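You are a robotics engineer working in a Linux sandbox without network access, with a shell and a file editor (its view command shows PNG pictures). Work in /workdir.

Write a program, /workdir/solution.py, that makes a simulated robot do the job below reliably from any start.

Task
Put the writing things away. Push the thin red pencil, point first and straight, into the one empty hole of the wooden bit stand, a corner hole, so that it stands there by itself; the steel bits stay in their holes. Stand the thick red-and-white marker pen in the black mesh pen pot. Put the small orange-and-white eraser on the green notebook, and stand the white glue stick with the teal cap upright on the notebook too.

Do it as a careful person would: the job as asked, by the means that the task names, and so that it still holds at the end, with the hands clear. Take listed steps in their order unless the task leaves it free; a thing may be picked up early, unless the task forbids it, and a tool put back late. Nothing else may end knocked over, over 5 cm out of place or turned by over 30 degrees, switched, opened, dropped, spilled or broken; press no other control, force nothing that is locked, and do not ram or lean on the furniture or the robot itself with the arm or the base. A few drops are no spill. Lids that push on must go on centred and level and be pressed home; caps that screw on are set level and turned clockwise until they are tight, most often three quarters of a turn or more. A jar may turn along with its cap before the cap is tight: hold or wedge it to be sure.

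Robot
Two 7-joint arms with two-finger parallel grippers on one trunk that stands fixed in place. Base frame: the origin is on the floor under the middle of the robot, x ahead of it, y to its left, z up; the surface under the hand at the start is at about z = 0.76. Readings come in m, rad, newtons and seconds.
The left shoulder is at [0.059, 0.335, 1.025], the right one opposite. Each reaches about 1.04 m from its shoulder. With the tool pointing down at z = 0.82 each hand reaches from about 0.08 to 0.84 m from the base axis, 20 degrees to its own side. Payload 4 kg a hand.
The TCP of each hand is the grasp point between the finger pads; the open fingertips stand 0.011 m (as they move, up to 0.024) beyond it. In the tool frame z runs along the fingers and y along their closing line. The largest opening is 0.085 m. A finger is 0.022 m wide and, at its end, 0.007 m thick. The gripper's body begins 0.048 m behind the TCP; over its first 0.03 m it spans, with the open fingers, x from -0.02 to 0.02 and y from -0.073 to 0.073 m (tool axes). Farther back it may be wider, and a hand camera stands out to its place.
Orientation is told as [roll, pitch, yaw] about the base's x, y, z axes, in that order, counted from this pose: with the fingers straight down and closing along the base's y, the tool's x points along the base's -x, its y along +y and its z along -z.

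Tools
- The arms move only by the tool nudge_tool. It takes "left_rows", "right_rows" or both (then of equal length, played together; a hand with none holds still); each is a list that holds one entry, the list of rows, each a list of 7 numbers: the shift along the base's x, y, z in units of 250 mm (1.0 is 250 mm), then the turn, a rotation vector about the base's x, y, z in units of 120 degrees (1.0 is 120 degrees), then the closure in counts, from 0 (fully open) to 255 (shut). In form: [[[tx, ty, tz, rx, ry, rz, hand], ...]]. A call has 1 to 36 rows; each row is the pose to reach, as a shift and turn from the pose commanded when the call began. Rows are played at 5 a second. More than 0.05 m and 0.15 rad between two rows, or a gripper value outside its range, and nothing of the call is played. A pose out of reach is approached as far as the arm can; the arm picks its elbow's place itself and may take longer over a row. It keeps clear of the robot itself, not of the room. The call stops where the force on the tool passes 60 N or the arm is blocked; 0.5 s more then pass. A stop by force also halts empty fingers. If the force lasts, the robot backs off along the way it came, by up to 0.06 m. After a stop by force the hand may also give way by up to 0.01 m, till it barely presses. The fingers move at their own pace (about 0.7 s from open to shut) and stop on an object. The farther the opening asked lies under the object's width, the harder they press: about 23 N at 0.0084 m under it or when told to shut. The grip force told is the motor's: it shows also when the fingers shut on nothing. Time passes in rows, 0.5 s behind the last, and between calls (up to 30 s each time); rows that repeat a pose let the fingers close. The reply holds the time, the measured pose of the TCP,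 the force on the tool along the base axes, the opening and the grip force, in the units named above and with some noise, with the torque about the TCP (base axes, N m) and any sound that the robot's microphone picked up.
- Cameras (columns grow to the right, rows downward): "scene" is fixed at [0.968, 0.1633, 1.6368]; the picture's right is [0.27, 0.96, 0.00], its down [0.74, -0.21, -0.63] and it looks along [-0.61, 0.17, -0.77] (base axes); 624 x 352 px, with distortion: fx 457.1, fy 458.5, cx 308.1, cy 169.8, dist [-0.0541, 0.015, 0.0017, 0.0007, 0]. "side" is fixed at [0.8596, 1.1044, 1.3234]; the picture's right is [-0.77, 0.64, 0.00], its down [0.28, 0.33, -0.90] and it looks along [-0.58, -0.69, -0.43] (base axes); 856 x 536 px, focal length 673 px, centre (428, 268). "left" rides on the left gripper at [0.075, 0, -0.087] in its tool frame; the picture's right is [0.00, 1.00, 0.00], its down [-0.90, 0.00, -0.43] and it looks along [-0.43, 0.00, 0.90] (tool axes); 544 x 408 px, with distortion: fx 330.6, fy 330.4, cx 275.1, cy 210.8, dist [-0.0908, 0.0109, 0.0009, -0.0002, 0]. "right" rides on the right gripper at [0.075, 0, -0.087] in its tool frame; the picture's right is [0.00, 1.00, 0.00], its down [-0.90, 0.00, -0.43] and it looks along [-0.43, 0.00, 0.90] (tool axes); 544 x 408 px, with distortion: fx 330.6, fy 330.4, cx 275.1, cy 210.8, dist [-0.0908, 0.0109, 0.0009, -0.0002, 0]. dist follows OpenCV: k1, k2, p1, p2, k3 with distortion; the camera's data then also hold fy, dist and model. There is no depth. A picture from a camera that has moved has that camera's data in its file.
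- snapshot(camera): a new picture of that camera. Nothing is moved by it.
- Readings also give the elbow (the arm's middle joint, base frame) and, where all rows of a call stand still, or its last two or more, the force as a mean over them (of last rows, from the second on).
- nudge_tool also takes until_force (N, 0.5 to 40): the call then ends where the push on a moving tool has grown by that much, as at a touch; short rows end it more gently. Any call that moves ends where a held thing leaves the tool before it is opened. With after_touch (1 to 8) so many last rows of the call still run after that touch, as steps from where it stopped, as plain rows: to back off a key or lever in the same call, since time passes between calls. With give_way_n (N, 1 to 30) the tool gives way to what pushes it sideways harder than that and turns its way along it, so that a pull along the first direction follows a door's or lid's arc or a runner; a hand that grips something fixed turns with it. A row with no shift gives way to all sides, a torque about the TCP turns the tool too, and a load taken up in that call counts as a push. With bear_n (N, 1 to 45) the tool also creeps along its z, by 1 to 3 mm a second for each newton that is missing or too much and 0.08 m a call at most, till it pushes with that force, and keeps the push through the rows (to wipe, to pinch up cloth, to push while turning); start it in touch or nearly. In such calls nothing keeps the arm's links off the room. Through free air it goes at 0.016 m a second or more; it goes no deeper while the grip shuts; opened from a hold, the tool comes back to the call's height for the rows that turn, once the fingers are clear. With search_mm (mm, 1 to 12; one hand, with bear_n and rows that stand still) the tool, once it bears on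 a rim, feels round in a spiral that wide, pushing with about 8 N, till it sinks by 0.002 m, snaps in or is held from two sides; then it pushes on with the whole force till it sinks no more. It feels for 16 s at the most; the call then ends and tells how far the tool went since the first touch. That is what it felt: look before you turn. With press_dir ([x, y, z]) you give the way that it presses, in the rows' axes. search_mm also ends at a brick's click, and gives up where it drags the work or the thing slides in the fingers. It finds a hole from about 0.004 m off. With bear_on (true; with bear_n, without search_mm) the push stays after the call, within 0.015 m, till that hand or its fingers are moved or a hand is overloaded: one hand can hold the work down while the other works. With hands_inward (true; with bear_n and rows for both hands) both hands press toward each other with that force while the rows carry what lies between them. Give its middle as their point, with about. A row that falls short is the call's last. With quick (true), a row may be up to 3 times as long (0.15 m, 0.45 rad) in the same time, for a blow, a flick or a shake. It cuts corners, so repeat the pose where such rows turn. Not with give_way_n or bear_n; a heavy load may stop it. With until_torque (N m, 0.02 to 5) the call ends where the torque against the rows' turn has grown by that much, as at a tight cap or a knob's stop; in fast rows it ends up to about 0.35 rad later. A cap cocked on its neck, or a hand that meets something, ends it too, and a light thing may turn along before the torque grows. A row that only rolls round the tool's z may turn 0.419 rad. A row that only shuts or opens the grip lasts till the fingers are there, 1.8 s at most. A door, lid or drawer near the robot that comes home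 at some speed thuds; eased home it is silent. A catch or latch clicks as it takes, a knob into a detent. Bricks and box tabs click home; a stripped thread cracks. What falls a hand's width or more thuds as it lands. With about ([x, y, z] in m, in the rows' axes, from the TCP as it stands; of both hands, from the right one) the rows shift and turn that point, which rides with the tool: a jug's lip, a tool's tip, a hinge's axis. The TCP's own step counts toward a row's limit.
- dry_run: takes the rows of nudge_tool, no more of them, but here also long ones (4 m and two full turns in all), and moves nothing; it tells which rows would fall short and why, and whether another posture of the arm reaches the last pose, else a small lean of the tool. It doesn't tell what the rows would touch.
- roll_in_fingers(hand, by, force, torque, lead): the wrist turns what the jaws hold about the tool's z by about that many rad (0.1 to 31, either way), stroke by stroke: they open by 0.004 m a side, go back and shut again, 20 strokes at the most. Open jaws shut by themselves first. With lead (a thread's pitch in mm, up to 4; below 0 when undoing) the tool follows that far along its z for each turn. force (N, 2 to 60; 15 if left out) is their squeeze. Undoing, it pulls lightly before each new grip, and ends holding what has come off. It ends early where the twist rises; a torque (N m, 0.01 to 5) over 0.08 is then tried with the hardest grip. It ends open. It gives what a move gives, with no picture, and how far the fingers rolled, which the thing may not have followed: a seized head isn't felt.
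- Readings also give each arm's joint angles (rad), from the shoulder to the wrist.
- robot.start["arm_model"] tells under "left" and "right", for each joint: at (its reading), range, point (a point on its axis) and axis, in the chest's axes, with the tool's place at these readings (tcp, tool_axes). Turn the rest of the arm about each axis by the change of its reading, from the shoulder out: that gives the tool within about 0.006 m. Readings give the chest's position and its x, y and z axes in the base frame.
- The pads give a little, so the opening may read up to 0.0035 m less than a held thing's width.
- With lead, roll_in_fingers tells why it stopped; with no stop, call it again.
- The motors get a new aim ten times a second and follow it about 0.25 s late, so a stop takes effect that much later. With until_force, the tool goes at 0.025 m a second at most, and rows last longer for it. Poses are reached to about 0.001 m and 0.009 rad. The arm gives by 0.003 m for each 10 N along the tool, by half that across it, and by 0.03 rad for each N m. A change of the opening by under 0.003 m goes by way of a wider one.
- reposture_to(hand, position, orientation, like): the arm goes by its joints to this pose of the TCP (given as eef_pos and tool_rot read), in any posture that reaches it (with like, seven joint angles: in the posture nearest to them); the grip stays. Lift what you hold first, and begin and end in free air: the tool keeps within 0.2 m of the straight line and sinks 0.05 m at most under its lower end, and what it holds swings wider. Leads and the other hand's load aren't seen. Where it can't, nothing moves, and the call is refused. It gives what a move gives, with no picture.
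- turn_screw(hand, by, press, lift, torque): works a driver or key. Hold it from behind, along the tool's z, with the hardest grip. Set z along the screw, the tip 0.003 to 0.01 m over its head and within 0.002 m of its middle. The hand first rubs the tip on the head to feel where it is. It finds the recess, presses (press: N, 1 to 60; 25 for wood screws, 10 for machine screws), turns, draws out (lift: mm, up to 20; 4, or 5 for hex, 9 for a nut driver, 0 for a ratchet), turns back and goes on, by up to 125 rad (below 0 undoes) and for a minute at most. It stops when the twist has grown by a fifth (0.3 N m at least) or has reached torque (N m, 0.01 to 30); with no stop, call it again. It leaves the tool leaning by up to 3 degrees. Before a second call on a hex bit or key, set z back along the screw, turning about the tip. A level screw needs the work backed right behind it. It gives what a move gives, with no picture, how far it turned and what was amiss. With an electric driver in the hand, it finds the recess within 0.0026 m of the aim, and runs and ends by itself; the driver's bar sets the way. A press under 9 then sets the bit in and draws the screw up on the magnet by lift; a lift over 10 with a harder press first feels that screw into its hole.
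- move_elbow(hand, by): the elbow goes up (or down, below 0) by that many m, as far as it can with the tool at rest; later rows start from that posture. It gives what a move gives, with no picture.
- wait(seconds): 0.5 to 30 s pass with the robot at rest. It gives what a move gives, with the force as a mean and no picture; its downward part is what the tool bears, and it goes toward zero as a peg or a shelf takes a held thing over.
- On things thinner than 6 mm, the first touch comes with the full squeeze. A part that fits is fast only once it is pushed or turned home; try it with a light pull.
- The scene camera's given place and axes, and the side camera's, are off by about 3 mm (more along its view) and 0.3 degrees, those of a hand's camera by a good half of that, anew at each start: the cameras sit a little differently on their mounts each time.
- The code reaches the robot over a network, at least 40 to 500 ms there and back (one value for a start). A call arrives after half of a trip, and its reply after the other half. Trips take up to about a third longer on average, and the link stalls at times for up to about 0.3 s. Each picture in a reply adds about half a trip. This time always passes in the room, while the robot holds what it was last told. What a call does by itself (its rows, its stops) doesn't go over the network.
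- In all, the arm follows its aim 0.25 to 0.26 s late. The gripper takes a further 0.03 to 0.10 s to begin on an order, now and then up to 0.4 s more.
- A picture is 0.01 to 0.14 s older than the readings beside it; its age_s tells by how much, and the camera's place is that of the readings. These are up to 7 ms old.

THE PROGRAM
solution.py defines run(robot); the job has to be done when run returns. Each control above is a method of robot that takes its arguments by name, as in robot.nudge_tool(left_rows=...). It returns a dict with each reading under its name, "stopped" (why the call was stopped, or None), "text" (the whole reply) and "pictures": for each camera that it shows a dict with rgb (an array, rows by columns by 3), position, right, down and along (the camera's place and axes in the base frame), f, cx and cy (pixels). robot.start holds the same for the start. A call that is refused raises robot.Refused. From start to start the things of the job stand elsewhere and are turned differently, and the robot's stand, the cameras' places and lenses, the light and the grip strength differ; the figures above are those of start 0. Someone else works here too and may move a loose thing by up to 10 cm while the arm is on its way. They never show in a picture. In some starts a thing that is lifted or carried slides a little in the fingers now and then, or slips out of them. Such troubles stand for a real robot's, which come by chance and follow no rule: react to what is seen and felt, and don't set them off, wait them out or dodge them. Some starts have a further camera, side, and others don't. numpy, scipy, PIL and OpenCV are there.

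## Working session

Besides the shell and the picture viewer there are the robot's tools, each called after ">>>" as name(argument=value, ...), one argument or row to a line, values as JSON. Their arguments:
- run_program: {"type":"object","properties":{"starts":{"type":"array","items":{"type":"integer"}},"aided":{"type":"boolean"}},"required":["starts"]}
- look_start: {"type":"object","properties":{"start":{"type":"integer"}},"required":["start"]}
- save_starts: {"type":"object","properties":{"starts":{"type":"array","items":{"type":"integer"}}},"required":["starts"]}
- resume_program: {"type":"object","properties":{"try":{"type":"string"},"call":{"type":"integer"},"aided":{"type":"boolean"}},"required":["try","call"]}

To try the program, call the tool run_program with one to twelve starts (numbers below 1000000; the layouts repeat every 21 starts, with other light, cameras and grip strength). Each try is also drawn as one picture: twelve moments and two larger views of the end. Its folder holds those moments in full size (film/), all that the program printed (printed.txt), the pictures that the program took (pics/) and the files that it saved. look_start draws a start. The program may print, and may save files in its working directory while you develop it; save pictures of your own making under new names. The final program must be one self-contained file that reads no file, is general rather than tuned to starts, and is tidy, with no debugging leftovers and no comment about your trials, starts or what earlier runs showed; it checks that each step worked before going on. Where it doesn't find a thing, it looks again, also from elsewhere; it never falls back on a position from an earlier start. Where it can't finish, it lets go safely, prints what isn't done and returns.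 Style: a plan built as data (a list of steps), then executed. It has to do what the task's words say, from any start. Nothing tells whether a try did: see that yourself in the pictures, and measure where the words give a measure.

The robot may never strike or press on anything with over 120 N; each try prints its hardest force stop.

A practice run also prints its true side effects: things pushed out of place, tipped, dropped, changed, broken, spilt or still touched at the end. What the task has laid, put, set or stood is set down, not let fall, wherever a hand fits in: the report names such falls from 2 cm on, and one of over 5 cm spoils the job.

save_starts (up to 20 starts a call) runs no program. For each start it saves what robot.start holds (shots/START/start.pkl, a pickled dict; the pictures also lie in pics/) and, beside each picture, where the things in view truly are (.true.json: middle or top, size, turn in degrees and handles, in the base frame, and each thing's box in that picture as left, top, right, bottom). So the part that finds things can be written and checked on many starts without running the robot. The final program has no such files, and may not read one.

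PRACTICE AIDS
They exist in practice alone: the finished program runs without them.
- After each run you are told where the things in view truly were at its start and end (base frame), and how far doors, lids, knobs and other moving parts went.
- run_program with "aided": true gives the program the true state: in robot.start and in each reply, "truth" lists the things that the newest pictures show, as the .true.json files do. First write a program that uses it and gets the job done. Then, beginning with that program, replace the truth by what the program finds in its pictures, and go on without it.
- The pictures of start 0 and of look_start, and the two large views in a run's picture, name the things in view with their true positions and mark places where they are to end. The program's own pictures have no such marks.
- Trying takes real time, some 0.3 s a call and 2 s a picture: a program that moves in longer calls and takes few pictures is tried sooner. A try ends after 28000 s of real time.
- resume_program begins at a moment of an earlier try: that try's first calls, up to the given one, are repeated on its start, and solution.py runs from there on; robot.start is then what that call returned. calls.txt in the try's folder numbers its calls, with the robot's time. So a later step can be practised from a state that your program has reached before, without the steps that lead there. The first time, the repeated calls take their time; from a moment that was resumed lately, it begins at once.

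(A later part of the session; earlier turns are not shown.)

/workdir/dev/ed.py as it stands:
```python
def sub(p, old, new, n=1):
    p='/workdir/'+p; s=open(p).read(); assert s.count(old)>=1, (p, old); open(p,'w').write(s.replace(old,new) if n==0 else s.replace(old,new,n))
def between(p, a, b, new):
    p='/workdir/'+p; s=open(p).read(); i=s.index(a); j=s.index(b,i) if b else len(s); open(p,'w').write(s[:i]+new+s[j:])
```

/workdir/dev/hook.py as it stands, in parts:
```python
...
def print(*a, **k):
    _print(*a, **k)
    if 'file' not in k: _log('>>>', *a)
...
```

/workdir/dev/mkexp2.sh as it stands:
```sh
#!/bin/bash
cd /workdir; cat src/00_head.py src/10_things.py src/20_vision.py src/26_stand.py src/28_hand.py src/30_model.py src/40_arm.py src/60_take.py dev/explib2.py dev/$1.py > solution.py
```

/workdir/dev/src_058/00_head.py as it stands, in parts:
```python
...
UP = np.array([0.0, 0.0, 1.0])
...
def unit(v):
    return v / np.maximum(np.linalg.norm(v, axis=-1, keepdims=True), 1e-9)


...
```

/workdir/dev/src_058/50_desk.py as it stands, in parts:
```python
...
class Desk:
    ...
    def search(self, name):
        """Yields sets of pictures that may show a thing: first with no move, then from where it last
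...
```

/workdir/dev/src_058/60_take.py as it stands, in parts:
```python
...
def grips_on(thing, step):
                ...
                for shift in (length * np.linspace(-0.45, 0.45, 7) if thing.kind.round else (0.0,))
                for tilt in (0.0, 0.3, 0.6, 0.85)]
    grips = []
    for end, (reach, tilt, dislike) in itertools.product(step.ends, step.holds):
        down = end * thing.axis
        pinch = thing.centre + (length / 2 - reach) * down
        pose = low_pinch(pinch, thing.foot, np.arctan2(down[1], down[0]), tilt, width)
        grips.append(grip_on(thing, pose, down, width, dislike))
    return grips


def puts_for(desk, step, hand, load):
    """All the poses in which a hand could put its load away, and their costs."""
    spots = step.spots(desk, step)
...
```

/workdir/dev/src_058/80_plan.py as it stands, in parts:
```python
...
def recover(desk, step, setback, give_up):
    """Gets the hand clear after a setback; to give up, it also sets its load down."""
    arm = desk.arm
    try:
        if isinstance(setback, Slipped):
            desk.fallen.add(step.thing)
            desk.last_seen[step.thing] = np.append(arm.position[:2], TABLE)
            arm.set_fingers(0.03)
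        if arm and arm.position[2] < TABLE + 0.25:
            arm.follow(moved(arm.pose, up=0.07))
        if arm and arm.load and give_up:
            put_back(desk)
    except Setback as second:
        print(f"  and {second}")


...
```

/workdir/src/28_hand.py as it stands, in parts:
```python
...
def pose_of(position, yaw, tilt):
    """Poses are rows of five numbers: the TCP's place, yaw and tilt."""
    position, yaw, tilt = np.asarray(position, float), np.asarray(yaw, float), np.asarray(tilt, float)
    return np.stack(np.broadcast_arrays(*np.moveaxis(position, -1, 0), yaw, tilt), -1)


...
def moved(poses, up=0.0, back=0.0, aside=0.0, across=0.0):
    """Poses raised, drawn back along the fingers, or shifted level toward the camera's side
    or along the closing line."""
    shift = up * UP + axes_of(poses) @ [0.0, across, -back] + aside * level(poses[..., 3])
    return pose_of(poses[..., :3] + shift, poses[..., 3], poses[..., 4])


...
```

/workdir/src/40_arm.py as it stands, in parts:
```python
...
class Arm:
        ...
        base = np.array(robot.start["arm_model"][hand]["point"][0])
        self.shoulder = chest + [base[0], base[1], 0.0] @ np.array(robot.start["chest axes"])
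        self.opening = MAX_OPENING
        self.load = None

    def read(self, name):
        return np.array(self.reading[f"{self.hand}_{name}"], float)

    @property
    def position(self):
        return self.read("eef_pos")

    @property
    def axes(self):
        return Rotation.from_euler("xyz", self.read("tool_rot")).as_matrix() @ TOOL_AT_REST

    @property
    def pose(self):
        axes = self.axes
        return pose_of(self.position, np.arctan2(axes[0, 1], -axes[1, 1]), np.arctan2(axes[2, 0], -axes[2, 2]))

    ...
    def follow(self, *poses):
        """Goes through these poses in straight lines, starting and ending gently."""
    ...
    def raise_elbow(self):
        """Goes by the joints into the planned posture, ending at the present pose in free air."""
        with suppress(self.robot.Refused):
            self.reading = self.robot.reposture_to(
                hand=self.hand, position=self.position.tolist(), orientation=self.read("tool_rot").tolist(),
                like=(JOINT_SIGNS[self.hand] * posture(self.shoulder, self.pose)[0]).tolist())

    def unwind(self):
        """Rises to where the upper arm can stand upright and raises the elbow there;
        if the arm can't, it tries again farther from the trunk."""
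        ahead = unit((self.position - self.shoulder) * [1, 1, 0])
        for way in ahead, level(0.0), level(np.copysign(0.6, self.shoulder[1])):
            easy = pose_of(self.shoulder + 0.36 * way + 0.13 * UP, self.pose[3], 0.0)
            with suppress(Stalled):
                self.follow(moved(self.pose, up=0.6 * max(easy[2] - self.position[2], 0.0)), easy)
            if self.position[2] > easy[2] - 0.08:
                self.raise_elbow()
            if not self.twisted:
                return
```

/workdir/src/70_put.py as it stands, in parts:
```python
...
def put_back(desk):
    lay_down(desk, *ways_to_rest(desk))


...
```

>>> resume_program(
  try="059_start236",
  call=91,
  aided=true,
)

```text
start 236: the program ran to its end; ended at 285 s after 86 calls; force stops 0; side effects: none; picture: runs/061_start236/film.png
truly, at the start (base frame, m): pencil middle [0.37, 0.4, 0.764], turned -90.0 degrees; stand hole for the size eight star bit top [0.457, 0.478, 0.77], turned -90.0 degrees; marker pen middle [0.37, 0.6, 0.769], turned -90.0 degrees; pen pot middle [0.458, 0.158, 0.809], turned 9.0 degrees; eraser middle [0.438, 0.936, 0.766], turned -68.0 degrees; notebook middle [0.543, 0.717, 0.766], turned -9.0 degrees; glue stick middle [0.3, 0.142, 0.808], turned 18.0 degrees; right slotted screw middle [0.634, 0.214, 0.777], turned -84.0 degrees; left slotted screw middle [0.631, 0.238, 0.777], turned -84.0 degrees; size ten star bit middle [0.457, 0.454, 0.783], turned 0.0 degrees; size fifteen star bit middle [0.457, 0.43, 0.783], turned 0.0 degrees; size twenty star bit middle [0.457, 0.406, 0.783], turned 0.0 degrees; small cross bit middle [0.457, 0.382, 0.783], turned 0.0 degrees; right cross screw middle [0.629, 0.262,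 0.777], turned -84.0 degrees; screw test block middle [0.63, 0.25, 0.77], turned -84.0 degrees; two and a half millimetre hex bit middle [0.483, 0.454, 0.783], turned 0.0 degrees
truly, at the end (base frame, m): pencil middle [0.557, 0.501, 0.774], turned -170.0 degrees; stand hole for the size eight star bit top [0.458, 0.479, 0.77], turned -91.0 degrees; marker pen middle [0.458, 0.162, 0.831], turned -64.0 degrees; pen pot middle [0.458, 0.158, 0.809], turned 9.0 degrees; eraser middle [0.52, 0.768, 0.779], turned -113.0 degrees; notebook middle [0.543, 0.717, 0.766], turned -9.0 degrees; glue stick middle [0.541, 0.695, 0.821], turned 69.0 degrees
['arm_model', 'chest axes', 'chest position', 'pictures', 'stopped', 'text', 'time_s', 'truth']
  the left arm finds no way there
  the left arm finds no way there
  the glue slipped out of the fingers
  the glue slipped out of the fingers
```

```bash
cd /workdir && cut -c1-240 runs/061_start236/log.txt
```

```text
>>> ['arm_model', 'chest axes', 'chest position', 'pictures', 'stopped', 'text', 'time_s', 'truth']
    see pencil 0.77 [0.407 0.560] err [-54 77 -92] 64.6
    see marker 0.83 [0.459 0.163] up err [1 1 -3]
    see glue 0.85 [0.248 0.170] up err [-52 28 -39]
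    see eraser 0.96 [0.518 0.761] err [-2 -7 -13] -3.3
    see notebook 0.98 [0.548 0.714] err [5 -3 0] 1.7
    see stand 0.94 [0.475 0.423] err [4 -8 0] 1.2
    see pot 1.05 [0.458 0.152] up err [0 -6 0]
    see pencil 1.00 [0.461 0.483] up err [0 0 0]
    best_route to [0.54 0.69 1.05 -1.70 -0.00] cost 9.5 cpu 0.4
#1 dry 'left hand would fall short: row 24, 25, 26, 27, 28, 29, 30, 31, 32, 33, 34, 35, 36 (row 24: joint 1 at its end (1 is at the shoulder); short by 0.029 m and 0.017 rad; another posture of the arm reaches the last pose)'
#2 t166.1 nudge l n10 p[0.3436 0.1089 1.1563] y-60 t-0 w0.0243 f[0.5 -0.6 -0.4] q[-2.3 1.4 -0.1 1.7 0.6]
#3 reposture_to REFUSED it found no way there; nothing moved
#3 t168.7 nudge l n8 p[0.4200 0.3286 1.1541] y-60 t0 w0.0243 f[-0.6 0.1 -0.5] q[-2.1 1.4 -0.2 1.7 1.3]
#4 reposture_to REFUSED it found no way there; nothing moved
#4 t171.4 nudge l n8 p[0.3575 0.5334 1.1546] y-60 t0 w0.0243 f[0.4 -0.8 -1.0] q[-1.9 1.4 -0.2 1.7 2.0]
#5 reposture_to REFUSED it found no way there; nothing moved
    best_route to [0.54 0.69 1.05 -1.70 -0.00] cost 6.2 cpu 0.3
#5 dry 'left hand would fall short: row 8, 9, 10, 11, 12, 13, 14, 15, 16, 17, 18, 19, 20, 21, 22, 23, 24, 25, 26, 27, 28, 29, 30, 31, 32, 33, 34, 35, 36 (row 8: joint 1 at its end (1 is at the shoulder); short by 0.011 m and 0.035 rad; anot
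    best_route to [0.54 0.69 1.05 -0.91 -0.00] cost 6.1 cpu 0.3
#6 dry 'left hand would fall short: row 7, 8, 9, 10, 11, 12, 13, 14, 15, 16, 17, 18, 19, 20, 21, 22, 23, 24, 25, 26, 27, 28, 29, 30, 31, 32, 33, 34, 35, 36 (row 7: joint 1 at its end (1 is at the shoulder); short by 0.007 m and 0.017 rad; a
    best_route to [0.54 0.69 1.05 -0.13 -0.00] cost 6.4 cpu 0.3
#7 dry 'left hand would fall short: row 12, 13, 14, 15, 16, 17, 18, 19, 20, 21, 22, 23, 24, 25, 26, 27, 28, 29, 30, 31, 32, 33, 34, 35, 36 (row 12: joint 1 at its end (1 is at the shoulder); short by 0.014 m and 0.052 rad; another posture o
    best_route to [0.54 0.69 1.05 0.66 -0.00] cost 8.0 cpu 0.3
#8 dry 'left hand would fall short: row 17, 18, 19, 20, 21, 22, 23, 24, 25, 26, 27, 28, 29, 30, 31, 32, 33, 34, 35, 36 (row 17: joint 1 at its end (1 is at the shoulder); short by 0.007 m and 0.052 rad; another posture of the arm reaches th
>>>   the left arm finds no way there
    best_route to [0.54 0.69 1.05 1.44 -0.00] cost 9.6 cpu 0.3
#9 dry 'left hand would fall short: row 20, 21, 22, 23, 24, 25, 26, 27, 28, 29, 30, 31, 32, 33, 34, 35, 36 (row 20: joint 1 at its end (1 is at the shoulder); short by 0.004 m and 0.052 rad; another posture of the arm reaches the last pose)
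#10 t176.3 nudge l n4 p[0.3568 0.5324 1.1552] y-60 t0 w0.0243 f[-1.2 0.0 -1.2] q[-1.9 1.4 -0.2 1.7 2.0]
#11 reposture_to REFUSED it found no way there; nothing moved
#11 t179.0 nudge l n8 p[0.4199 0.3310 1.1547] y-60 t-0 w0.0243 f[0.1 -0.1 -0.8] q[-1.9 1.4 -0.2 1.7 1.4]
#12 reposture_to REFUSED it found no way there; nothing moved
#12 t181.7 nudge l n8 p[0.3558 0.5332 1.1549] y-60 t-0 w0.0243 f[-0.7 -0.1 -0.3] q[-1.9 1.4 -0.2 1.7 2.0]
#13 reposture_to REFUSED it found no way there; nothing moved
    best_route to [0.54 0.69 1.05 1.44 -0.00] cost 9.7 cpu 0.4
#13 dry 'left hand would fall short: row 25, 26, 27, 28, 29, 30, 31, 32, 33, 34, 35, 36 (row 25: joint 1 at its end (1 is at the shoulder); short by 0.007 m and 0.035 rad; another posture of the arm reaches the last pose)'
    best_route to [0.54 0.69 1.05 -2.22 -0.00] cost 8.0 cpu 0.4
#14 dry 'left hand would fall short: row 12, 13, 14, 15, 16, 17, 18, 19, 20, 21, 22, 23, 24, 25, 26, 27, 28, 29, 30, 31, 32, 33, 34, 35, 36 (row 12: joint 1 at its end (1 is at the shoulder); short by 0.008 m and 0.017 rad; another posture 
    best_route to [0.54 0.69 1.05 2.23 -0.00] cost 11.7 cpu 0.4
#15 dry 'left hand would fall short: row 21, 22, 23, 24, 25, 26, 27, 28, 29, 30, 31, 32, 33, 34, 35, 36 (row 21: joint 1 at its end (1 is at the shoulder); short by 0.006 m and 0.035 rad; another posture of the arm reaches the last pose)'
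    best_route to [0.54 0.69 1.05 3.01 -0.00] cost 13.5 cpu 0.4
#16 dry 'left hand would fall short: row 24, 25, 26, 27, 28, 29, 30, 31, 32, 33, 34, 35, 36 (row 24: joint 1 at its end (1 is at the shoulder); short by 0.01 m and 0.105 rad; another posture of the arm reaches the last pose)'
>>>   the left arm finds no way there
    best_route to [0.30 0.14 0.87 -2.09 -0.00] cost 9.5 cpu 0.3
#18 t188.9 nudge l n15 p[0.3010 0.1421 0.8736] y-120 t0 w0.0243 f[-0.6 -0.3 0.0] q[-2.1 2.2 -0.5 0.8 2.1]
#19 t193.0 nudge l n20 uf p[0.3005 0.1406 0.8342] y-120 t0 w0.0243 f[-0.9 0.0 0.4] q[-2.3 2.2 -0.6 0.7 2.2] STOP stopped in row 17 (left hand): the force on the tool changed by as much as was asked; the commanded pose now l
    see glue 1.00 [0.300 0.141] up err [0 -1 -40]
#20 t194.2 nudge l n1 p[0.3012 0.1414 0.8342] y-120 t0 w0.0453 f[-0.1 -0.4 -0.5] q[-2.3 2.2 -0.6 0.7 2.2]
#21 t195.8 nudge l n4 p[0.3002 0.1415 0.8640] y-120 t-0 w0.0453 f[0.7 -0.2 -0.2] q[-2.2 2.2 -0.5 0.8 2.1]
    best_route to [0.46 0.17 1.02 -1.57 0.00] cost 1.5 cpu 0.3
#23 t198.7 nudge l n8 p[0.4579 0.1669 1.0171] y-90 t-0 w0.0453 f[0.5 -0.1 -0.3] q[-2.0 1.6 -0.5 1.4 1.7]
#24 snap left
      TRUTH glue [0.300 0.142 0.848] -> [0.300 0.141 0.808] yaw 18.0->-42.0 tilt 0 z [0.76, 0.857]
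    see pot 0.71 [0.458 0.158] up err [0 0 0]
    see marker 0.78 [0.498 0.244] err [40 82 -62] -72.7
    see stand 0.90 [0.470 0.431] err [-1 -0 0] -0.7
    see glue 0.92 [0.303 0.141] up err [3 0 0]
    best_grip left [0.30 0.14 0.83 -2.09 0.00] w0.025 cost 3.6 cpu 0.5
    best_route to [0.31 0.15 1.01 -2.09 0.00] cost 1.1 cpu 0.3
#26 t202.6 nudge l n7 p[0.3105 0.1549 1.0123] y-120 t0 w0.0514 f[-1.0 -0.4 -0.5] q[-1.9 1.9 -0.1 1.2 1.7]
#27 snap left
    see glue 0.93 [0.302 0.142] up err [2 1 0]
    see stand 0.84 [0.469 0.430] err [-2 -1 0] 0.6
    best_grip left [0.30 0.14 0.83 -2.62 0.00] w0.025 cost 3.7 cpu 0.5
    best_route to [0.30 0.14 0.89 -2.62 0.00] cost 1.0 cpu 0.4
#29 t206.5 nudge l n7 p[0.3018 0.1430 0.8952] y-150 t0 w0.0514 f[-0.1 0.7 -0.6] q[-2.2 2.1 -0.4 0.8 2.5]
#30 snap left
    see glue 0.95 [0.300 0.140] up err [-0 -1 0]
    best_grip left [0.30 0.14 0.83 -2.62 0.00] w0.025 cost 3.7 cpu 0.5
#31 t211.0 nudge l n14 uf p[0.2998 0.1406 0.8346] y-150 t-0 w0.0514 f[0.4 0.3 -0.2] q[-2.3 2.2 -0.6 0.6 2.6]
#32 t212.4 nudge l n1 p[0.2999 0.1403 0.8350] y-150 t-0 w0.0248 f[0.2 0.3 -0.8] q[-2.3 2.2 -0.6 0.6 2.6]
#33 t214.0 nudge l n4 p[0.3016 0.1391 0.8749] y-150 t0 w0.0248 f[0.1 0.1 -0.6] q[-2.2 2.2 -0.4 0.8 2.5]
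    best_route to [0.55 0.69 1.05 -1.44 -0.00] cost 8.9 cpu 0.5
#34 dry 'left hand would fall short: row 24, 25, 26, 27, 28, 29, 30, 31, 32, 33, 34, 35, 36 (row 24: joint 1 at its end (1 is at the shoulder); short by 0.021 m and 0.052 rad; another posture of the arm reaches the last pose)'
#35 t217.6 nudge l n10 p[0.3414 0.1070 1.1559] y-150 t0 w0.0248 f[0.3 0.7 -0.5] q[-2.1 1.4 -0.2 1.7 2.2]
#36 reposture_to REFUSED it found no way there; nothing moved
#36 t220.2 nudge l n8 p[0.4189 0.3302 1.1544] y-150 t-0 w0.0248 f[0.8 0.1 -0.5] q[-1.9 1.4 -0.2 1.7 2.9]
#37 reposture_to REFUSED it found no way there; nothing moved
#37 t222.7 nudge l n8 p[0.3858 0.4390 1.1536] y-150 t0 w0.0 f[0.5 0.6 -1.0] q[-2.6 1.4 -0.1 1.6 3.1] heard=thud
>>>   the glue slipped out of the fingers
#38 t224.1 nudge l n1 p[0.3856 0.4388 1.1535] y-150 t-0 w0.0301 f[-0.6 0.1 -0.1] q[-2.6 1.4 -0.0 1.6 3.1]
#39 snap left
      TRUTH pencil [0.461 0.483 0.856] -> [0.556 0.502 0.774] yaw -121.0->-170.0 tilt 167 z [0.759, 0.79]
      TRUTH glue [0.300 0.141 0.808] -> [0.522 0.550 0.773] yaw -42.0->167.0 tilt 90 z [0.758, 0.787]
    see glue 0.84 [0.522 0.549] err [0 -1 -1] -85.8
    best_grip left [0.53 0.57 0.79 -1.72 0.79] w0.025 cost 4.8 cpu 0.1
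    best_route to [0.52 0.54 0.94 -1.72 -0.20] cost 1.9 cpu 0.4
#40 dry 'left hand would fall short: row 23, 24, 25, 26, 27, 28, 29, 30, 31, 32, 33, 34, 35, 36 (row 23: joint 1, 7 at its end (1 is at the shoulder); short by 0.005 m and 0.035 rad; another posture of the arm reaches the last pose)'
#41 t226.8 nudge l n4 p[0.3962 0.4419 1.1548] y-150 t-0 w0.0508 f[1.0 -0.5 0.2] q[-2.6 1.4 -0.1 1.6 3.1]
#42 t234.7 repos l n0 p[0.3961 0.4417 1.1546] y-150 t-0 w0.0508 f[-1.4 -0.5 0.3] q[-0.0 1.4 0.0 1.6 2.9]
    best_route to [0.52 0.54 0.94 -1.72 -0.20] cost 1.9 cpu 0.4
#44 t238.1 nudge l n10 p[0.5209 0.5375 0.9439] y-99 t-11 w0.0508 f[0.6 -0.7 -0.5] q[0.1 1.6 0.1 1.0 2.0]
#45 snap left
    see glue 0.88 [0.522 0.550] err [0 -0 -1] -86.8
    see eraser 0.96 [0.521 0.765] err [1 -3 -0] 2.2
    best_grip left [0.53 0.58 0.79 -1.74 0.79] w0.025 cost 5.0 cpu 0.1
    best_route to [0.53 0.58 0.82 -1.74 0.79] cost 2.5 cpu 0.4
#47 t242.5 nudge l n11 p[0.5260 0.5748 0.8219] y-100 t45 w0.0508 f[-0.7 0.5 0.1] q[-0.1 0.8 -0.4 1.8 2.5]
#48 snap left
    see glue 1.00 [0.521 0.550] err [-1 -0 -1] -88.6
    best_grip left [0.53 0.58 0.79 -1.77 0.79] w0.025 cost 5.3 cpu 0.1
#49 t245.7 nudge l n9 uf p[0.5266 0.5758 0.7860] y-102 t45 w0.0508 f[0.4 -0.1 -0.3] q[-0.1 0.7 -0.3 1.8 2.5]
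#50 t247.0 nudge l n1 p[0.5266 0.5759 0.7863] y-102 t45 w0.0244 f[-0.1 -0.8 -0.2] q[-0.1 0.7 -0.3 1.8 2.5]
#51 t248.6 nudge l n4 p[0.5263 0.5760 0.8274] y-102 t45 w0.0 f[-0.3 -1.1 1.4] q[-0.1 0.7 -0.4 1.8 2.5]
>>>   the glue slipped out of the fingers
#52 t250.0 nudge l n1 p[0.5263 0.5760 0.8274] y-102 t45 w0.0296 f[-0.1 -0.7 0.3] q[-0.1 0.7 -0.4 1.8 2.5]
#53 t251.8 nudge l n5 p[0.5267 0.5764 0.8969] y-102 t45 w0.0296 f[-0.4 0.0 0.5] q[-0.1 0.7 -0.4 1.9 2.4]
#54 snap left
      TRUTH glue [0.522 0.550 0.773] -> [0.490 0.555 0.773] yaw 167.0->-10.0 tilt 90 z [0.756, 0.789]
    see glue 0.77 [0.490 0.553] err [0 -2 -1] 87.4
    best_grip left [0.50 0.58 0.79 -1.79 0.79] w0.025 cost 4.8 cpu 0.1
    best_route to [0.49 0.54 0.94 -1.79 -0.20] cost 1.6 cpu 0.4
#56 t256.0 nudge l n11 p[0.4878 0.5416 0.9444] y-103 t-11 w0.0508 f[0.6 0.6 0.2] q[0.1 1.7 0.1 0.9 2.1]
#57 snap left
    see glue 0.91 [0.489 0.555] err [-1 0 -1] 89.3
    see eraser 0.94 [0.520 0.765] err [0 -3 -0] 1.3
    best_grip left [0.49 0.58 0.79 -1.76 0.79] w0.025 cost 4.8 cpu 0.1
    best_route to [0.49 0.58 0.82 -1.76 0.79] cost 2.1 cpu 0.4
#59 t260.3 nudge l n11 p[0.4930 0.5800 0.8206] y-101 t45 w0.0508 f[0.2 -0.1 0.0] q[-0.1 0.9 -0.3 1.7 2.6]
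#60 snap left
    see glue 1.00 [0.488 0.556] err [-2 1 -1] 88.9
    best_grip left [0.49 0.58 0.79 -1.77 0.79] w0.025 cost 5.1 cpu 0.1
#61 t263.3 nudge l n8 uf p[0.4932 0.5829 0.7875] y-101 t45 w0.0508 f[0.9 -0.1 0.3] q[-0.1 0.9 -0.3 1.7 2.6]
#62 t264.7 nudge l n1 p[0.4930 0.5830 0.7876] y-101 t45 w0.0247 f[-0.8 -0.3 -0.4] q[-0.1 0.9 -0.3 1.7 2.6]
#63 t266.3 nudge l n4 p[0.4933 0.5834 0.8273] y-101 t45 w0.0247 f[0.2 0.4 -0.7] q[-0.1 0.9 -0.3 1.7 2.5]
    best_route to [0.53 0.56 1.00 -1.44 -0.79] cost 3.0 cpu 0.5
#65 t270.8 nudge l n15 p[0.5332 0.5582 0.9992] y-82 t-45 w0.0244 f[-0.1 0.6 0.4] q[0.5 1.5 0.5 1.1 1.3]
#66 snap left
      TRUTH glue [0.490 0.555 0.773] -> [0.532 0.573 0.970] yaw -10.0->69.0 tilt 1 z [0.921, 1.019]
    see notebook 0.89 [0.546 0.719] err [3 2 0] -1.7
    best_route to [0.54 0.68 0.90 -1.50 -0.79] cost 1.3 cpu 0.5
#68 t274.2 nudge l n7 p[0.5429 0.6805 0.8981] y-86 t-45 w0.0244 f[0.5 0.6 -0.4] q[0.5 1.6 0.6 0.7 1.3]
#69 t277.8 nudge l n20 uf p[0.5419 0.6787 0.8547] y-86 t-45 w0.0244 f[0.6 0.4 -0.4] q[0.5 1.6 0.6 0.7 1.3] STOP stopped in row 14 (left hand): the force on the tool changed by as much as was asked; the commanded pose now l
    see glue 1.00 [0.541 0.694] up err [9 121 -143]
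#70 t279.0 nudge l n1 p[0.5419 0.6787 0.8547] y-86 t-45 w0.0443 f[-0.3 -0.4 0.2] q[0.5 1.6 0.6 0.7 1.3]
#71 t280.8 nudge l n5 p[0.5467 0.6220 0.9415] y-86 t-45 w0.0443 f[0.1 0.5 -0.6] q[0.5 1.6 0.6 0.9 1.3]
#72 snap left
      TRUTH glue [0.532 0.573 0.970] -> [0.541 0.695 0.821] yaw 69.0->69.0 tilt 0 z [0.773, 0.87]
    see glue 0.92 [0.542 0.696] up err [1 1 0]
    best_route to [0.23 0.78 1.05 -1.05 0.00] cost 2.4 cpu 0.3
#74 t285.2 nudge l n12 p[0.2290 0.7814 1.0532] y-60 t0 w0.0443 f[0.7 -0.3 -0.3] q[0.4 1.3 -0.2 1.4 2.4]
```

```bash
cd /workdir && grep -h -B3 " repos \|reposture_to REF" runs/0[2-5][0-9]_start*/log.txt | grep -v "^--" | grep " repos \|REFUSED" | awk '{print $2,$3,$10,$11}' | sed 's/^t[0-9.]* //' | sort | uniq -c | sort -rn | head -30; grep -l "reposture_to REF" runs/*/log.txt; grep -n "twisted" src/*.py
```

```text
     14 reposture_to REFUSED moved 
     13 repos t0 w0.0853
     13 repos t0 w0.0852
      9 repos t0 w0.0336
      7 repos t-0 w0.0852
      6 repos t0 w0.0851
      6 repos t0 w0.0511
      6 repos t-0 w0.0511
      5 repos t-0 w0.085
      4 repos t-0 w0.0854
      3 repos t-0 w0.0851
      3 repos t-0 w0.0848
      2 repos t0 w0.085
      2 repos t0 w0.0848
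      2 repos t0 w0.0337
      2 repos t-0 w0.0853
      1 repos t1 w0.044
      1 repos t0 w0.0855
      1 repos t0 w0.0854
      1 repos t0 w0.0621
      1 repos t0 w0.0489
      1 repos t0 w0.0486
      1 repos t0 w0.0482
      1 repos t0 w0.0479
      1 repos t0 w0.0341
      1 repos t-0 w0.0855
      1 repos t-0 w0.0514
      1 repos t-0 w0.048
      1 repos t-0 w0.0475
      1 repos t-0 w0.0435
runs/011_start0/log.txt
runs/033_start2/log.txt
runs/036_start47/log.txt
runs/041_start54/log.txt
runs/059_start236/log.txt
runs/061_start236/log.txt
src/40_arm.py:160:    def twisted(self):
src/40_arm.py:181:            if not self.twisted:
src/50_desk.py:194:            if arm.twisted:
src/50_desk.py:219:            if not unwound and (arm.twisted or attempt == 2):
```

```bash
cd /workdir && for r in 011_start0 033_start2 036_start47 041_start54; do echo == $r; grep -B2 "reposture_to REF" runs/$r/log.txt | cut -c1-200 | head -12; done; grep -h " repos " runs/0*/log.txt | grep -E "w0.0[012]" | cut -c1-200
```

```text
== 011_start0
#202 dry 'left hand would fall short: row 23, 24, 25, 26, 27, 28, 29, 30, 31, 32, 33 (row 23: joint 6, 7 at its end (1 is at the shoulder); short by 0.001 m and 1.466 rad; another posture of the arm r
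#203 t244.4 nudge l n9 p[0.4684 0.4067 1.1798] y-150 t12 w0.0062 q[1.9 1.0 0.4 2.1 2.4]
#204 reposture_to REFUSED it found no way there; nothing moved
--
#204 dry 'left hand would fall short: row 24, 25, 26, 27, 28, 29, 30, 31, 32, 33, 34, 35, 36 (row 24: joint 1 at its end (1 is at the shoulder); short by 0.012 m and 0.052 rad; another posture of the 
#205 t246.4 nudge l n4 p[0.4685 0.4070 1.1798] y-150 t12 w0.0062 q[1.9 1.0 0.4 2.1 2.4]
#206 reposture_to REFUSED it found no way there; nothing moved
--
#206 dry 'left hand would fall short: row 24, 25, 26, 27, 28, 29, 30, 31, 32, 33, 34, 35, 36 (row 24: joint 1 at its end (1 is at the shoulder); short by 0.012 m and 0.052 rad; another posture of the 
#207 t248.4 nudge l n4 p[0.4674 0.4072 1.1810] y-150 t12 w0.0062 q[1.9 1.0 0.4 2.1 2.4]
#208 reposture_to REFUSED it found no way there; nothing moved
--
== 033_start2
#45 dry 'left hand would fall short: row 12, 13, 14, 15, 16, 17, 18 (row 12: joint 1 at its end (1 is at the shoulder); short by 0.001 m and 0.087 rad; another posture of the arm reaches the last pose
#46 t64.3 nudge l n10 p[0.5534 0.2177 1.1806] y133 t-45 w0.0072 f[-0.2 -0.9 -1.2] q[2.0 1.7 -0.6 1.0 -2.0]
#47 reposture_to REFUSED it found no way there; nothing moved
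--
#95 dry 'left hand would fall short: row 10, 11, 12, 13, 14, 15, 16, 17, 18 (row 10: joint 1 at its end (1 is at the shoulder); short by 0.005 m and 0.175 rad; another posture of the arm reaches the l
#96 t118.6 nudge l n10 p[0.5448 0.2288 1.1800] y124 t-54 w0.0072 f[-0.2 -0.1 -0.1] q[1.7 1.7 -0.5 0.9 -1.9]
#97 reposture_to REFUSED it found no way there; nothing moved
== 036_start47
#98 dry 'left hand would fall short: row 23, 24, 25, 26, 27, 28, 29, 30, 31, 32, 33, 34, 35, 36 (row 23: joint 1 at its end (1 is at the shoulder); short by 0.012 m and 0.035 rad; another posture of t
#99 t141.6 nudge l n11 p[0.3778 0.2353 1.1799] y-75 t0 w0.0244 f[0.2 0.3 0.4] q[-1.9 1.4 -0.2 1.7 1.3]
#100 reposture_to REFUSED it found no way there; nothing moved
--
#104 dry 'left hand would fall short: row 23, 24, 25, 26, 27, 28, 29, 30, 31, 32, 33, 34, 35, 36 (row 23: joint 1 at its end (1 is at the shoulder); short by 0.016 m and 0.14 rad; another posture of t
#105 t145.2 nudge l n5 p[0.4209 0.2832 1.1796] y-75 t0 w0.0244 f[-0.5 0.6 -1.3] q[-1.9 1.3 -0.3 1.8 1.5]
#106 reposture_to REFUSED it found no way there; nothing moved
== 041_start54
#90 dry 'left hand would fall short: row 26, 27, 28, 29, 30, 31, 32, 33, 34, 35, 36 (row 26: joint 1, 7 at its end (1 is at the shoulder); short by 0.006 m and 0.035 rad; another posture of the arm re
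#91 t122.0 nudge l n11 p[0.3408 0.5559 1.1541] y-9 t0 w0.0169 f[0.1 0.6 0.3] q[-1.4 1.4 -0.5 1.8 1.5]
#92 reposture_to REFUSED it found no way there; nothing moved
--
#113 dry 'left hand would fall short: row 16, 17, 18, 19, 20, 21, 22, 23, 24, 25, 26, 27, 28, 29, 30, 31, 32, 33, 34, 35, 36 (row 16: joint 1 at its end (1 is at the shoulder); short by 0.011 m and 0.
#114 t150.8 nudge l n11 p[0.3393 0.5561 1.1552] y-8 t-0 w0.0164 f[0.4 0.0 -0.6] q[-1.4 1.4 -0.5 1.8 1.5]
#115 reposture_to REFUSED it found no way there; nothing moved
#148 t210.6 repos l n0 p[0.4597 0.3302 1.1803] y0 t0 w0.0068 q[0.0 1.2 -0.0 1.7 0.0]
#86 t148.0 repos l n0 p[0.4602 0.3299 1.1796] y-0 t-0 w0.0064 f[0.1 -0.2 0.0] q[0.0 1.2 -0.0 1.7 0.0]
```

```bash
cd /workdir && python3 - <<'E'
import glob,re
vals=[]
for f in sorted(glob.glob('runs/0[345][0-9]_start*/log.txt')):
    L=open(f).read().split('\n'); qs=[]
    for i,l in enumerate(L):
        g=re.search(r' q\[(\S+) ',l)
        if g and 'nudge' in l:
            qs.append((i,abs(float(g.group(1))),l))
    for k,(i,q,l) in enumerate(qs):
        if ' uf ' in l and k+2<len(qs) and ' n1 ' in qs[k+1][2] and k>=2:
            w0=float(re.search(r' w(\S+)',l).group(1)); w1=float(re.search(r' w(\S+)',qs[k+1][2]).group(1))
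            if w1<w0-0.004:
                nxt='\n'.join(L[qs[k+2][0]:qs[k+2][0]+6])
                vals.append((qs[k-2][1],qs[k-1][1],q,'joint 1' in nxt or 'joint 3' in nxt,f.split('/')[1]))
print(len(vals))
for v in sorted(vals,reverse=True)[:60]: print(v)
print([v for v in vals if v[3] and v[0]<1.3])
E
```

```text
838
(2.5, 2.4, 2.4, False, '040_start54')
(2.3, 2.5, 2.6, True, '059_start236')
(2.2, 2.3, 2.5, True, '059_start236')
(2.2, 2.3, 2.4, True, '059_start236')
(2.2, 1.8, 1.6, False, '038_start122')
(2.0, 2.3, 2.4, True, '059_start236')
(2.0, 2.0, 2.0, False, '033_start2')
(1.9, 1.7, 1.7, False, '045_start54')
(1.9, 1.6, 1.6, False, '046_start54')
(1.8, 2.1, 2.3, False, '036_start47')
(1.8, 2.0, 1.9, False, '041_start54')
(1.8, 1.7, 1.7, False, '059_start236')
(1.8, 1.7, 1.7, False, '045_start54')
(1.8, 1.7, 1.7, False, '041_start54')
(1.8, 1.7, 1.7, False, '040_start54')
(1.8, 1.7, 1.7, False, '037_start54')
(1.8, 1.6, 1.6, False, '041_start54')
(1.8, 1.5, 1.4, False, '038_start111')
(1.6, 2.1, 2.3, True, '036_start47')
(1.6, 1.6, 1.6, True, '032_start2')
(1.6, 1.6, 1.5, False, '059_start236')
(1.6, 1.5, 1.5, False, '056_start223')
(1.6, 1.5, 1.5, False, '038_start118')
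(1.6, 1.4, 1.4, False, '048_start174')
(1.6, 1.4, 1.4, False, '048_start174')
(1.6, 0.6, 0.6, False, '045_start172')
(1.5, 1.6, 1.7, False, '049_start185')
(1.5, 1.5, 1.5, True, '033_start2')
(1.5, 1.5, 1.5, False, '051_start207')
(1.5, 1.5, 1.5, False, '042_start14')
(1.5, 1.4, 1.4, False, '059_start242')
(1.5, 1.4, 1.4, False, '056_start229')
(1.5, 1.4, 1.4, False, '051_start202')
(1.5, 1.4, 1.4, False, '039_start139')
(1.5, 1.4, 1.4, False, '038_start111')
(1.5, 1.4, 1.4, False, '031_start5')
(1.5, 1.4, 1.4, False, '031_start5')
(1.5, 1.4, 1.3, False, '044_start172')
(1.5, 1.4, 1.3, False, '037_start54')
(1.5, 1.4, 1.3, False, '031_start5')
(1.5, 1.3, 1.3, False, '046_start54')
(1.5, 1.3, 1.3, False, '045_start54')
(1.5, 1.2, 1.1, False, '053_start206')
(1.5, 1.1, 1.0, False, '045_start174')
(1.4, 1.8, 1.9, False, '041_start54')
(1.4, 1.6, 1.7, False, '049_start185')
(1.4, 1.5, 1.5, False, '033_start2')
(1.4, 1.4, 1.4, False, '053_start220')
(1.4, 1.4, 1.4, False, '045_start125')
(1.4, 1.4, 1.4, False, '044_start165')
(1.4, 1.4, 1.4, False, '041_start54')
(1.4, 1.4, 1.4, False, '040_start54')
(1.4, 1.4, 1.4, False, '038_start123')
(1.4, 1.4, 1.3, False, '042_start8')
(1.4, 1.4, 1.3, False, '040_start125')
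(1.4, 1.4, 1.3, False, '039_start125')
(1.4, 1.4, 1.3, False, '039_start125')
(1.4, 1.4, 1.3, False, '038_start125')
(1.4, 1.3, 1.3, False, '053_start222')
(1.4, 1.3, 1.3, False, '051_start197')
[]
```

```bash
cd /workdir && python3 - <<'E'
import sys; sys.path.insert(0,'dev')
from ed import *
between('src/40_arm.py','    def unwind(self):',None,'''    def unwind(self):
        """Rises to where the upper arm can stand upright, and raises the elbow there."""
        ahead = unit((self.position - self.shoulder) * [1, 1, 0])
        easy = pose_of(self.shoulder + 0.36 * ahead + 0.13 * UP, self.pose[3], 0.0)
        with suppress(Stalled):
            self.follow(moved(self.pose, up=0.6 * max(easy[2] - self.position[2], 0.0)), easy)
        if self.position[2] > easy[2] - 0.08:
            self.raise_elbow()
''')
sub('src/40_arm.py','''    @property
    def twisted(self):
        """Whether the elbow has strayed far from the posture for which the routes are planned."""
        return abs(self.read("joint angles")[2]) > 1.0
''','''    def twisted(self, angle=1.0):
        """Whether the elbow has strayed this far from the posture for which the routes are planned."""
        return abs(self.read("joint angles")[2]) > angle
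''')
sub('src/50_desk.py','if arm.twisted:','if arm.twisted():')
sub('src/50_desk.py','(arm.twisted or attempt','(arm.twisted() or attempt')
sub('src/60_take.py','''            return grip
        try:
''','''            return grip
        if settled == 1 and arm.twisted(1.55):      # with a load it would be too late for this
            arm.unwind()
        try:
''')
sub('src/80_plan.py','''            put_back(desk)
    except Setback as second:''','''            put_back(desk)
            if arm.twisted():
                arm.unwind()
    except Setback as second:''')
E
dev/build.sh dev
```

```text
2046 solution.py
```

>>> run_program(
  starts=[236,54,47,2],
  aided=true,
)

```text
start 236: the program ran to its end; ended at 227 s after 131 calls; force stops 0; side effects: none; picture: runs/062_start236/film.png
truly, at the start (base frame, m): pencil middle [0.37, 0.4, 0.764], turned -90.0 degrees; stand hole for the size eight star bit top [0.457, 0.478, 0.77], turned -90.0 degrees; marker pen middle [0.37, 0.6, 0.769], turned -90.0 degrees; pen pot middle [0.458, 0.158, 0.809], turned 9.0 degrees; eraser middle [0.438, 0.936, 0.766], turned -68.0 degrees; notebook middle [0.543, 0.717, 0.766], turned -9.0 degrees; glue stick middle [0.3, 0.142, 0.808], turned 18.0 degrees; right slotted screw middle [0.634, 0.214, 0.777], turned -84.0 degrees; left slotted screw middle [0.631, 0.238, 0.777], turned -84.0 degrees; size ten star bit middle [0.457, 0.454, 0.783], turned 0.0 degrees; size fifteen star bit middle [0.457, 0.43, 0.783], turned 0.0 degrees; size twenty star bit middle [0.457, 0.406, 0.783], turned 0.0 degrees; small cross bit middle [0.457, 0.382, 0.783], turned 0.0 degrees; right cross screw middle [0.629, 0.262, 0.777], turned -84.0 degrees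; screw test block middle [0.63, 0.25, 0.77], turned -84.0 degrees; two and a half millimetre hex bit middle [0.483, 0.454, 0.783], turned 0.0 degrees
truly, at the end (base frame, m): pencil middle [0.454, 0.48, 0.856], turned -26.0 degrees; stand hole for the size eight star bit top [0.457, 0.478, 0.77], turned -90.0 degrees; marker pen middle [0.461, 0.161, 0.831], turned -66.0 degrees; pen pot middle [0.458, 0.158, 0.809], turned 9.0 degrees; eraser middle [0.52, 0.766, 0.779], turned -113.0 degrees; notebook middle [0.543, 0.717, 0.766], turned -9.0 degrees; glue stick middle [0.501, 0.67, 0.821], turned -35.0 degrees
  the marker slipped out of the fingers
  the marker slipped out of the fingers

start 54: the program ran to its end; ended at 187 s after 117 calls; force stops 0; side effects: none; picture: runs/062_start54/film.png
truly, at the start (base frame, m): pencil middle [0.32, 0.45, 0.764], turned -90.0 degrees; stand hole for the size eight star bit top [0.407, 0.528, 0.77], turned -90.0 degrees; marker pen middle [0.32, 0.65, 0.769], turned -90.0 degrees; pen pot middle [0.33, 0.221, 0.809], turned 152.0 degrees; eraser middle [0.355, 0.925, 0.766], turned -94.0 degrees; notebook middle [0.676, 0.694, 0.766], turned 113.0 degrees; glue stick middle [0.441, 0.154, 0.808], turned 51.0 degrees; small cross bit middle [0.407, 0.432, 0.783], turned 0.0 degrees; size twenty star bit middle [0.407, 0.456, 0.783], turned 0.0 degrees; size fifteen star bit middle [0.407, 0.48, 0.783], turned 0.0 degrees; narrow flat bit middle [0.433, 0.432, 0.783], turned 0.0 degrees; four millimetre hex bit middle [0.433, 0.456, 0.783], turned 0.0 degrees; size ten star bit middle [0.407, 0.504, 0.783], turned 0.0 degrees; three millimetre hex bit middle [0.433, 0.48, 0.783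], turned 0.0 degrees; bit stand middle [0.42, 0.48, 0.769], turned -90.0 degrees; two and a half millimetre hex bit middle [0.433, 0.504, 0.783], turned 0.0 degrees
truly, at the end (base frame, m): pencil middle [0.404, 0.531, 0.856], turned -47.0 degrees; stand hole for the size eight star bit top [0.406, 0.528, 0.77], turned -90.0 degrees; marker pen middle [0.332, 0.22, 0.831], turned 53.0 degrees; pen pot middle [0.33, 0.221, 0.809], turned 152.0 degrees; eraser middle [0.644, 0.685, 0.779], turned -157.0 degrees; notebook middle [0.676, 0.694, 0.766], turned 113.0 degrees; glue stick middle [0.717, 0.713, 0.821], turned -8.0 degrees
  the marker slipped out of the fingers

start 47: the program ran to its end; ended at 177 s after 110 calls; force stops 0; side effects: none; picture: runs/062_start47/film.png
truly, at the start (base frame, m): pencil middle [0.37, 0.4, 0.764], turned -90.0 degrees; stand hole for the size eight star bit top [0.457, 0.478, 0.77], turned -90.0 degrees; marker pen middle [0.37, 0.6, 0.769], turned -90.0 degrees; pen pot middle [0.458, 0.158, 0.809], turned 9.0 degrees; eraser middle [0.438, 0.936, 0.766], turned -69.0 degrees; notebook middle [0.543, 0.717, 0.766], turned -9.0 degrees; glue stick middle [0.3, 0.142, 0.808], turned 18.0 degrees; two millimetre hex bit middle [0.483, 0.478, 0.783], turned 0.0 degrees; size ten star bit middle [0.457, 0.454, 0.783], turned 0.0 degrees; two and a half millimetre hex bit middle [0.483, 0.454, 0.783], turned 0.0 degrees; size fifteen star bit middle [0.457, 0.43, 0.783], turned 0.0 degrees; three millimetre hex bit middle [0.483, 0.43, 0.783], turned 0.0 degrees; size twenty star bit middle [0.457, 0.406, 0.783], turned 0.0 degrees; bit stand middle [0.47, 0.43, 0.769], turned -90.0 degrees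; four millimetre hex bit middle [0.483, 0.406, 0.783], turned 0.0 degrees; small cross bit middle [0.457, 0.382, 0.783], turned 0.0 degrees
truly, at the end (base frame, m): pencil middle [0.462, 0.48, 0.856], turned -163.0 degrees; stand hole for the size eight star bit top [0.459, 0.478, 0.77], turned -91.0 degrees; marker pen middle [0.457, 0.161, 0.831], turned -65.0 degrees; pen pot middle [0.458, 0.158, 0.809], turned 9.0 degrees; eraser middle [0.525, 0.77, 0.779], turned -115.0 degrees; notebook middle [0.543, 0.717, 0.766], turned -9.0 degrees; glue stick middle [0.509, 0.694, 0.821], turned -20.0 degrees
truly, parts that move: calliper slide slides from 0 (shut) to 100 (open) mm: -0 at the start, -0 to -0 on the way, -0 at the end

start 2: the program ran to its end; ended at 173 s after 107 calls; force stops 0; side effects: none; picture: runs/062_start2/film.png
truly, at the start (base frame, m): pencil middle [0.544, 0.092, 0.764], turned -135.0 degrees; stand hole for the size eight star bit top [0.661, 0.086, 0.77], turned -135.0 degrees; marker pen middle [0.686, 0.233, 0.769], turned -135.0 degrees; pen pot middle [0.321, -0.083, 0.809], turned 14.0 degrees; eraser middle [0.808, 0.434, 0.766], turned 93.0 degrees; notebook middle [0.859, 0.159, 0.766], turned 45.0 degrees; glue stick middle [0.431, -0.052, 0.808], turned -30.0 degrees; small cross bit middle [0.593, 0.018, 0.783], turned -45.0 degrees; narrow flat bit middle [0.612, -0.001, 0.783], turned -45.0 degrees; size twenty star bit middle [0.61, 0.035, 0.783], turned -45.0 degrees; four millimetre hex bit middle [0.629, 0.016, 0.783], turned -45.0 degrees; left slotted screw middle [0.615, -0.207, 0.777], turned -129.0 degrees; right slotted screw middle [0.6, -0.226, 0.777], turned -129.0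 degrees; right cross screw middle [0.63, -0.189, 0.777], turned -129.0 degrees; size fifteen star bit middle [0.627, 0.052, 0.783], turned -45.0 degrees; left cross screw middle [0.645, -0.17, 0.777], turned -129.0 degrees
truly, at the end (base frame, m): pencil middle [0.663, 0.081, 0.856], turned 117.0 degrees; stand hole for the size eight star bit top [0.662, 0.085, 0.77], turned -135.0 degrees; marker pen middle [0.322, -0.078, 0.831], turned -115.0 degrees; pen pot middle [0.321, -0.083, 0.809], turned 14.0 degrees; eraser middle [0.824, 0.199, 0.779], turned 58.0 degrees; notebook middle [0.859, 0.159, 0.766], turned 45.0 degrees; glue stick middle [0.881, 0.142, 0.821], turned 61.0 degrees; right lamp switch middle [0.606, -0.911, 1.124], turned to 9.0 degrees (shut -9.0, open 9.0); ring light switch middle [0.646, -0.872, 1.124], turned to 9.0 degrees (shut -9.0, open 9.0)
truly, parts that move: right lamp switch turns from -9 (shut) to 9 (open) degrees: 9 at the start, 9 to 9 on the way, 9 at the end; ring light switch turns from -9 (shut) to 9 (open) degrees: 9 at the start, 9 to 9 on the way, 9 at the end
```

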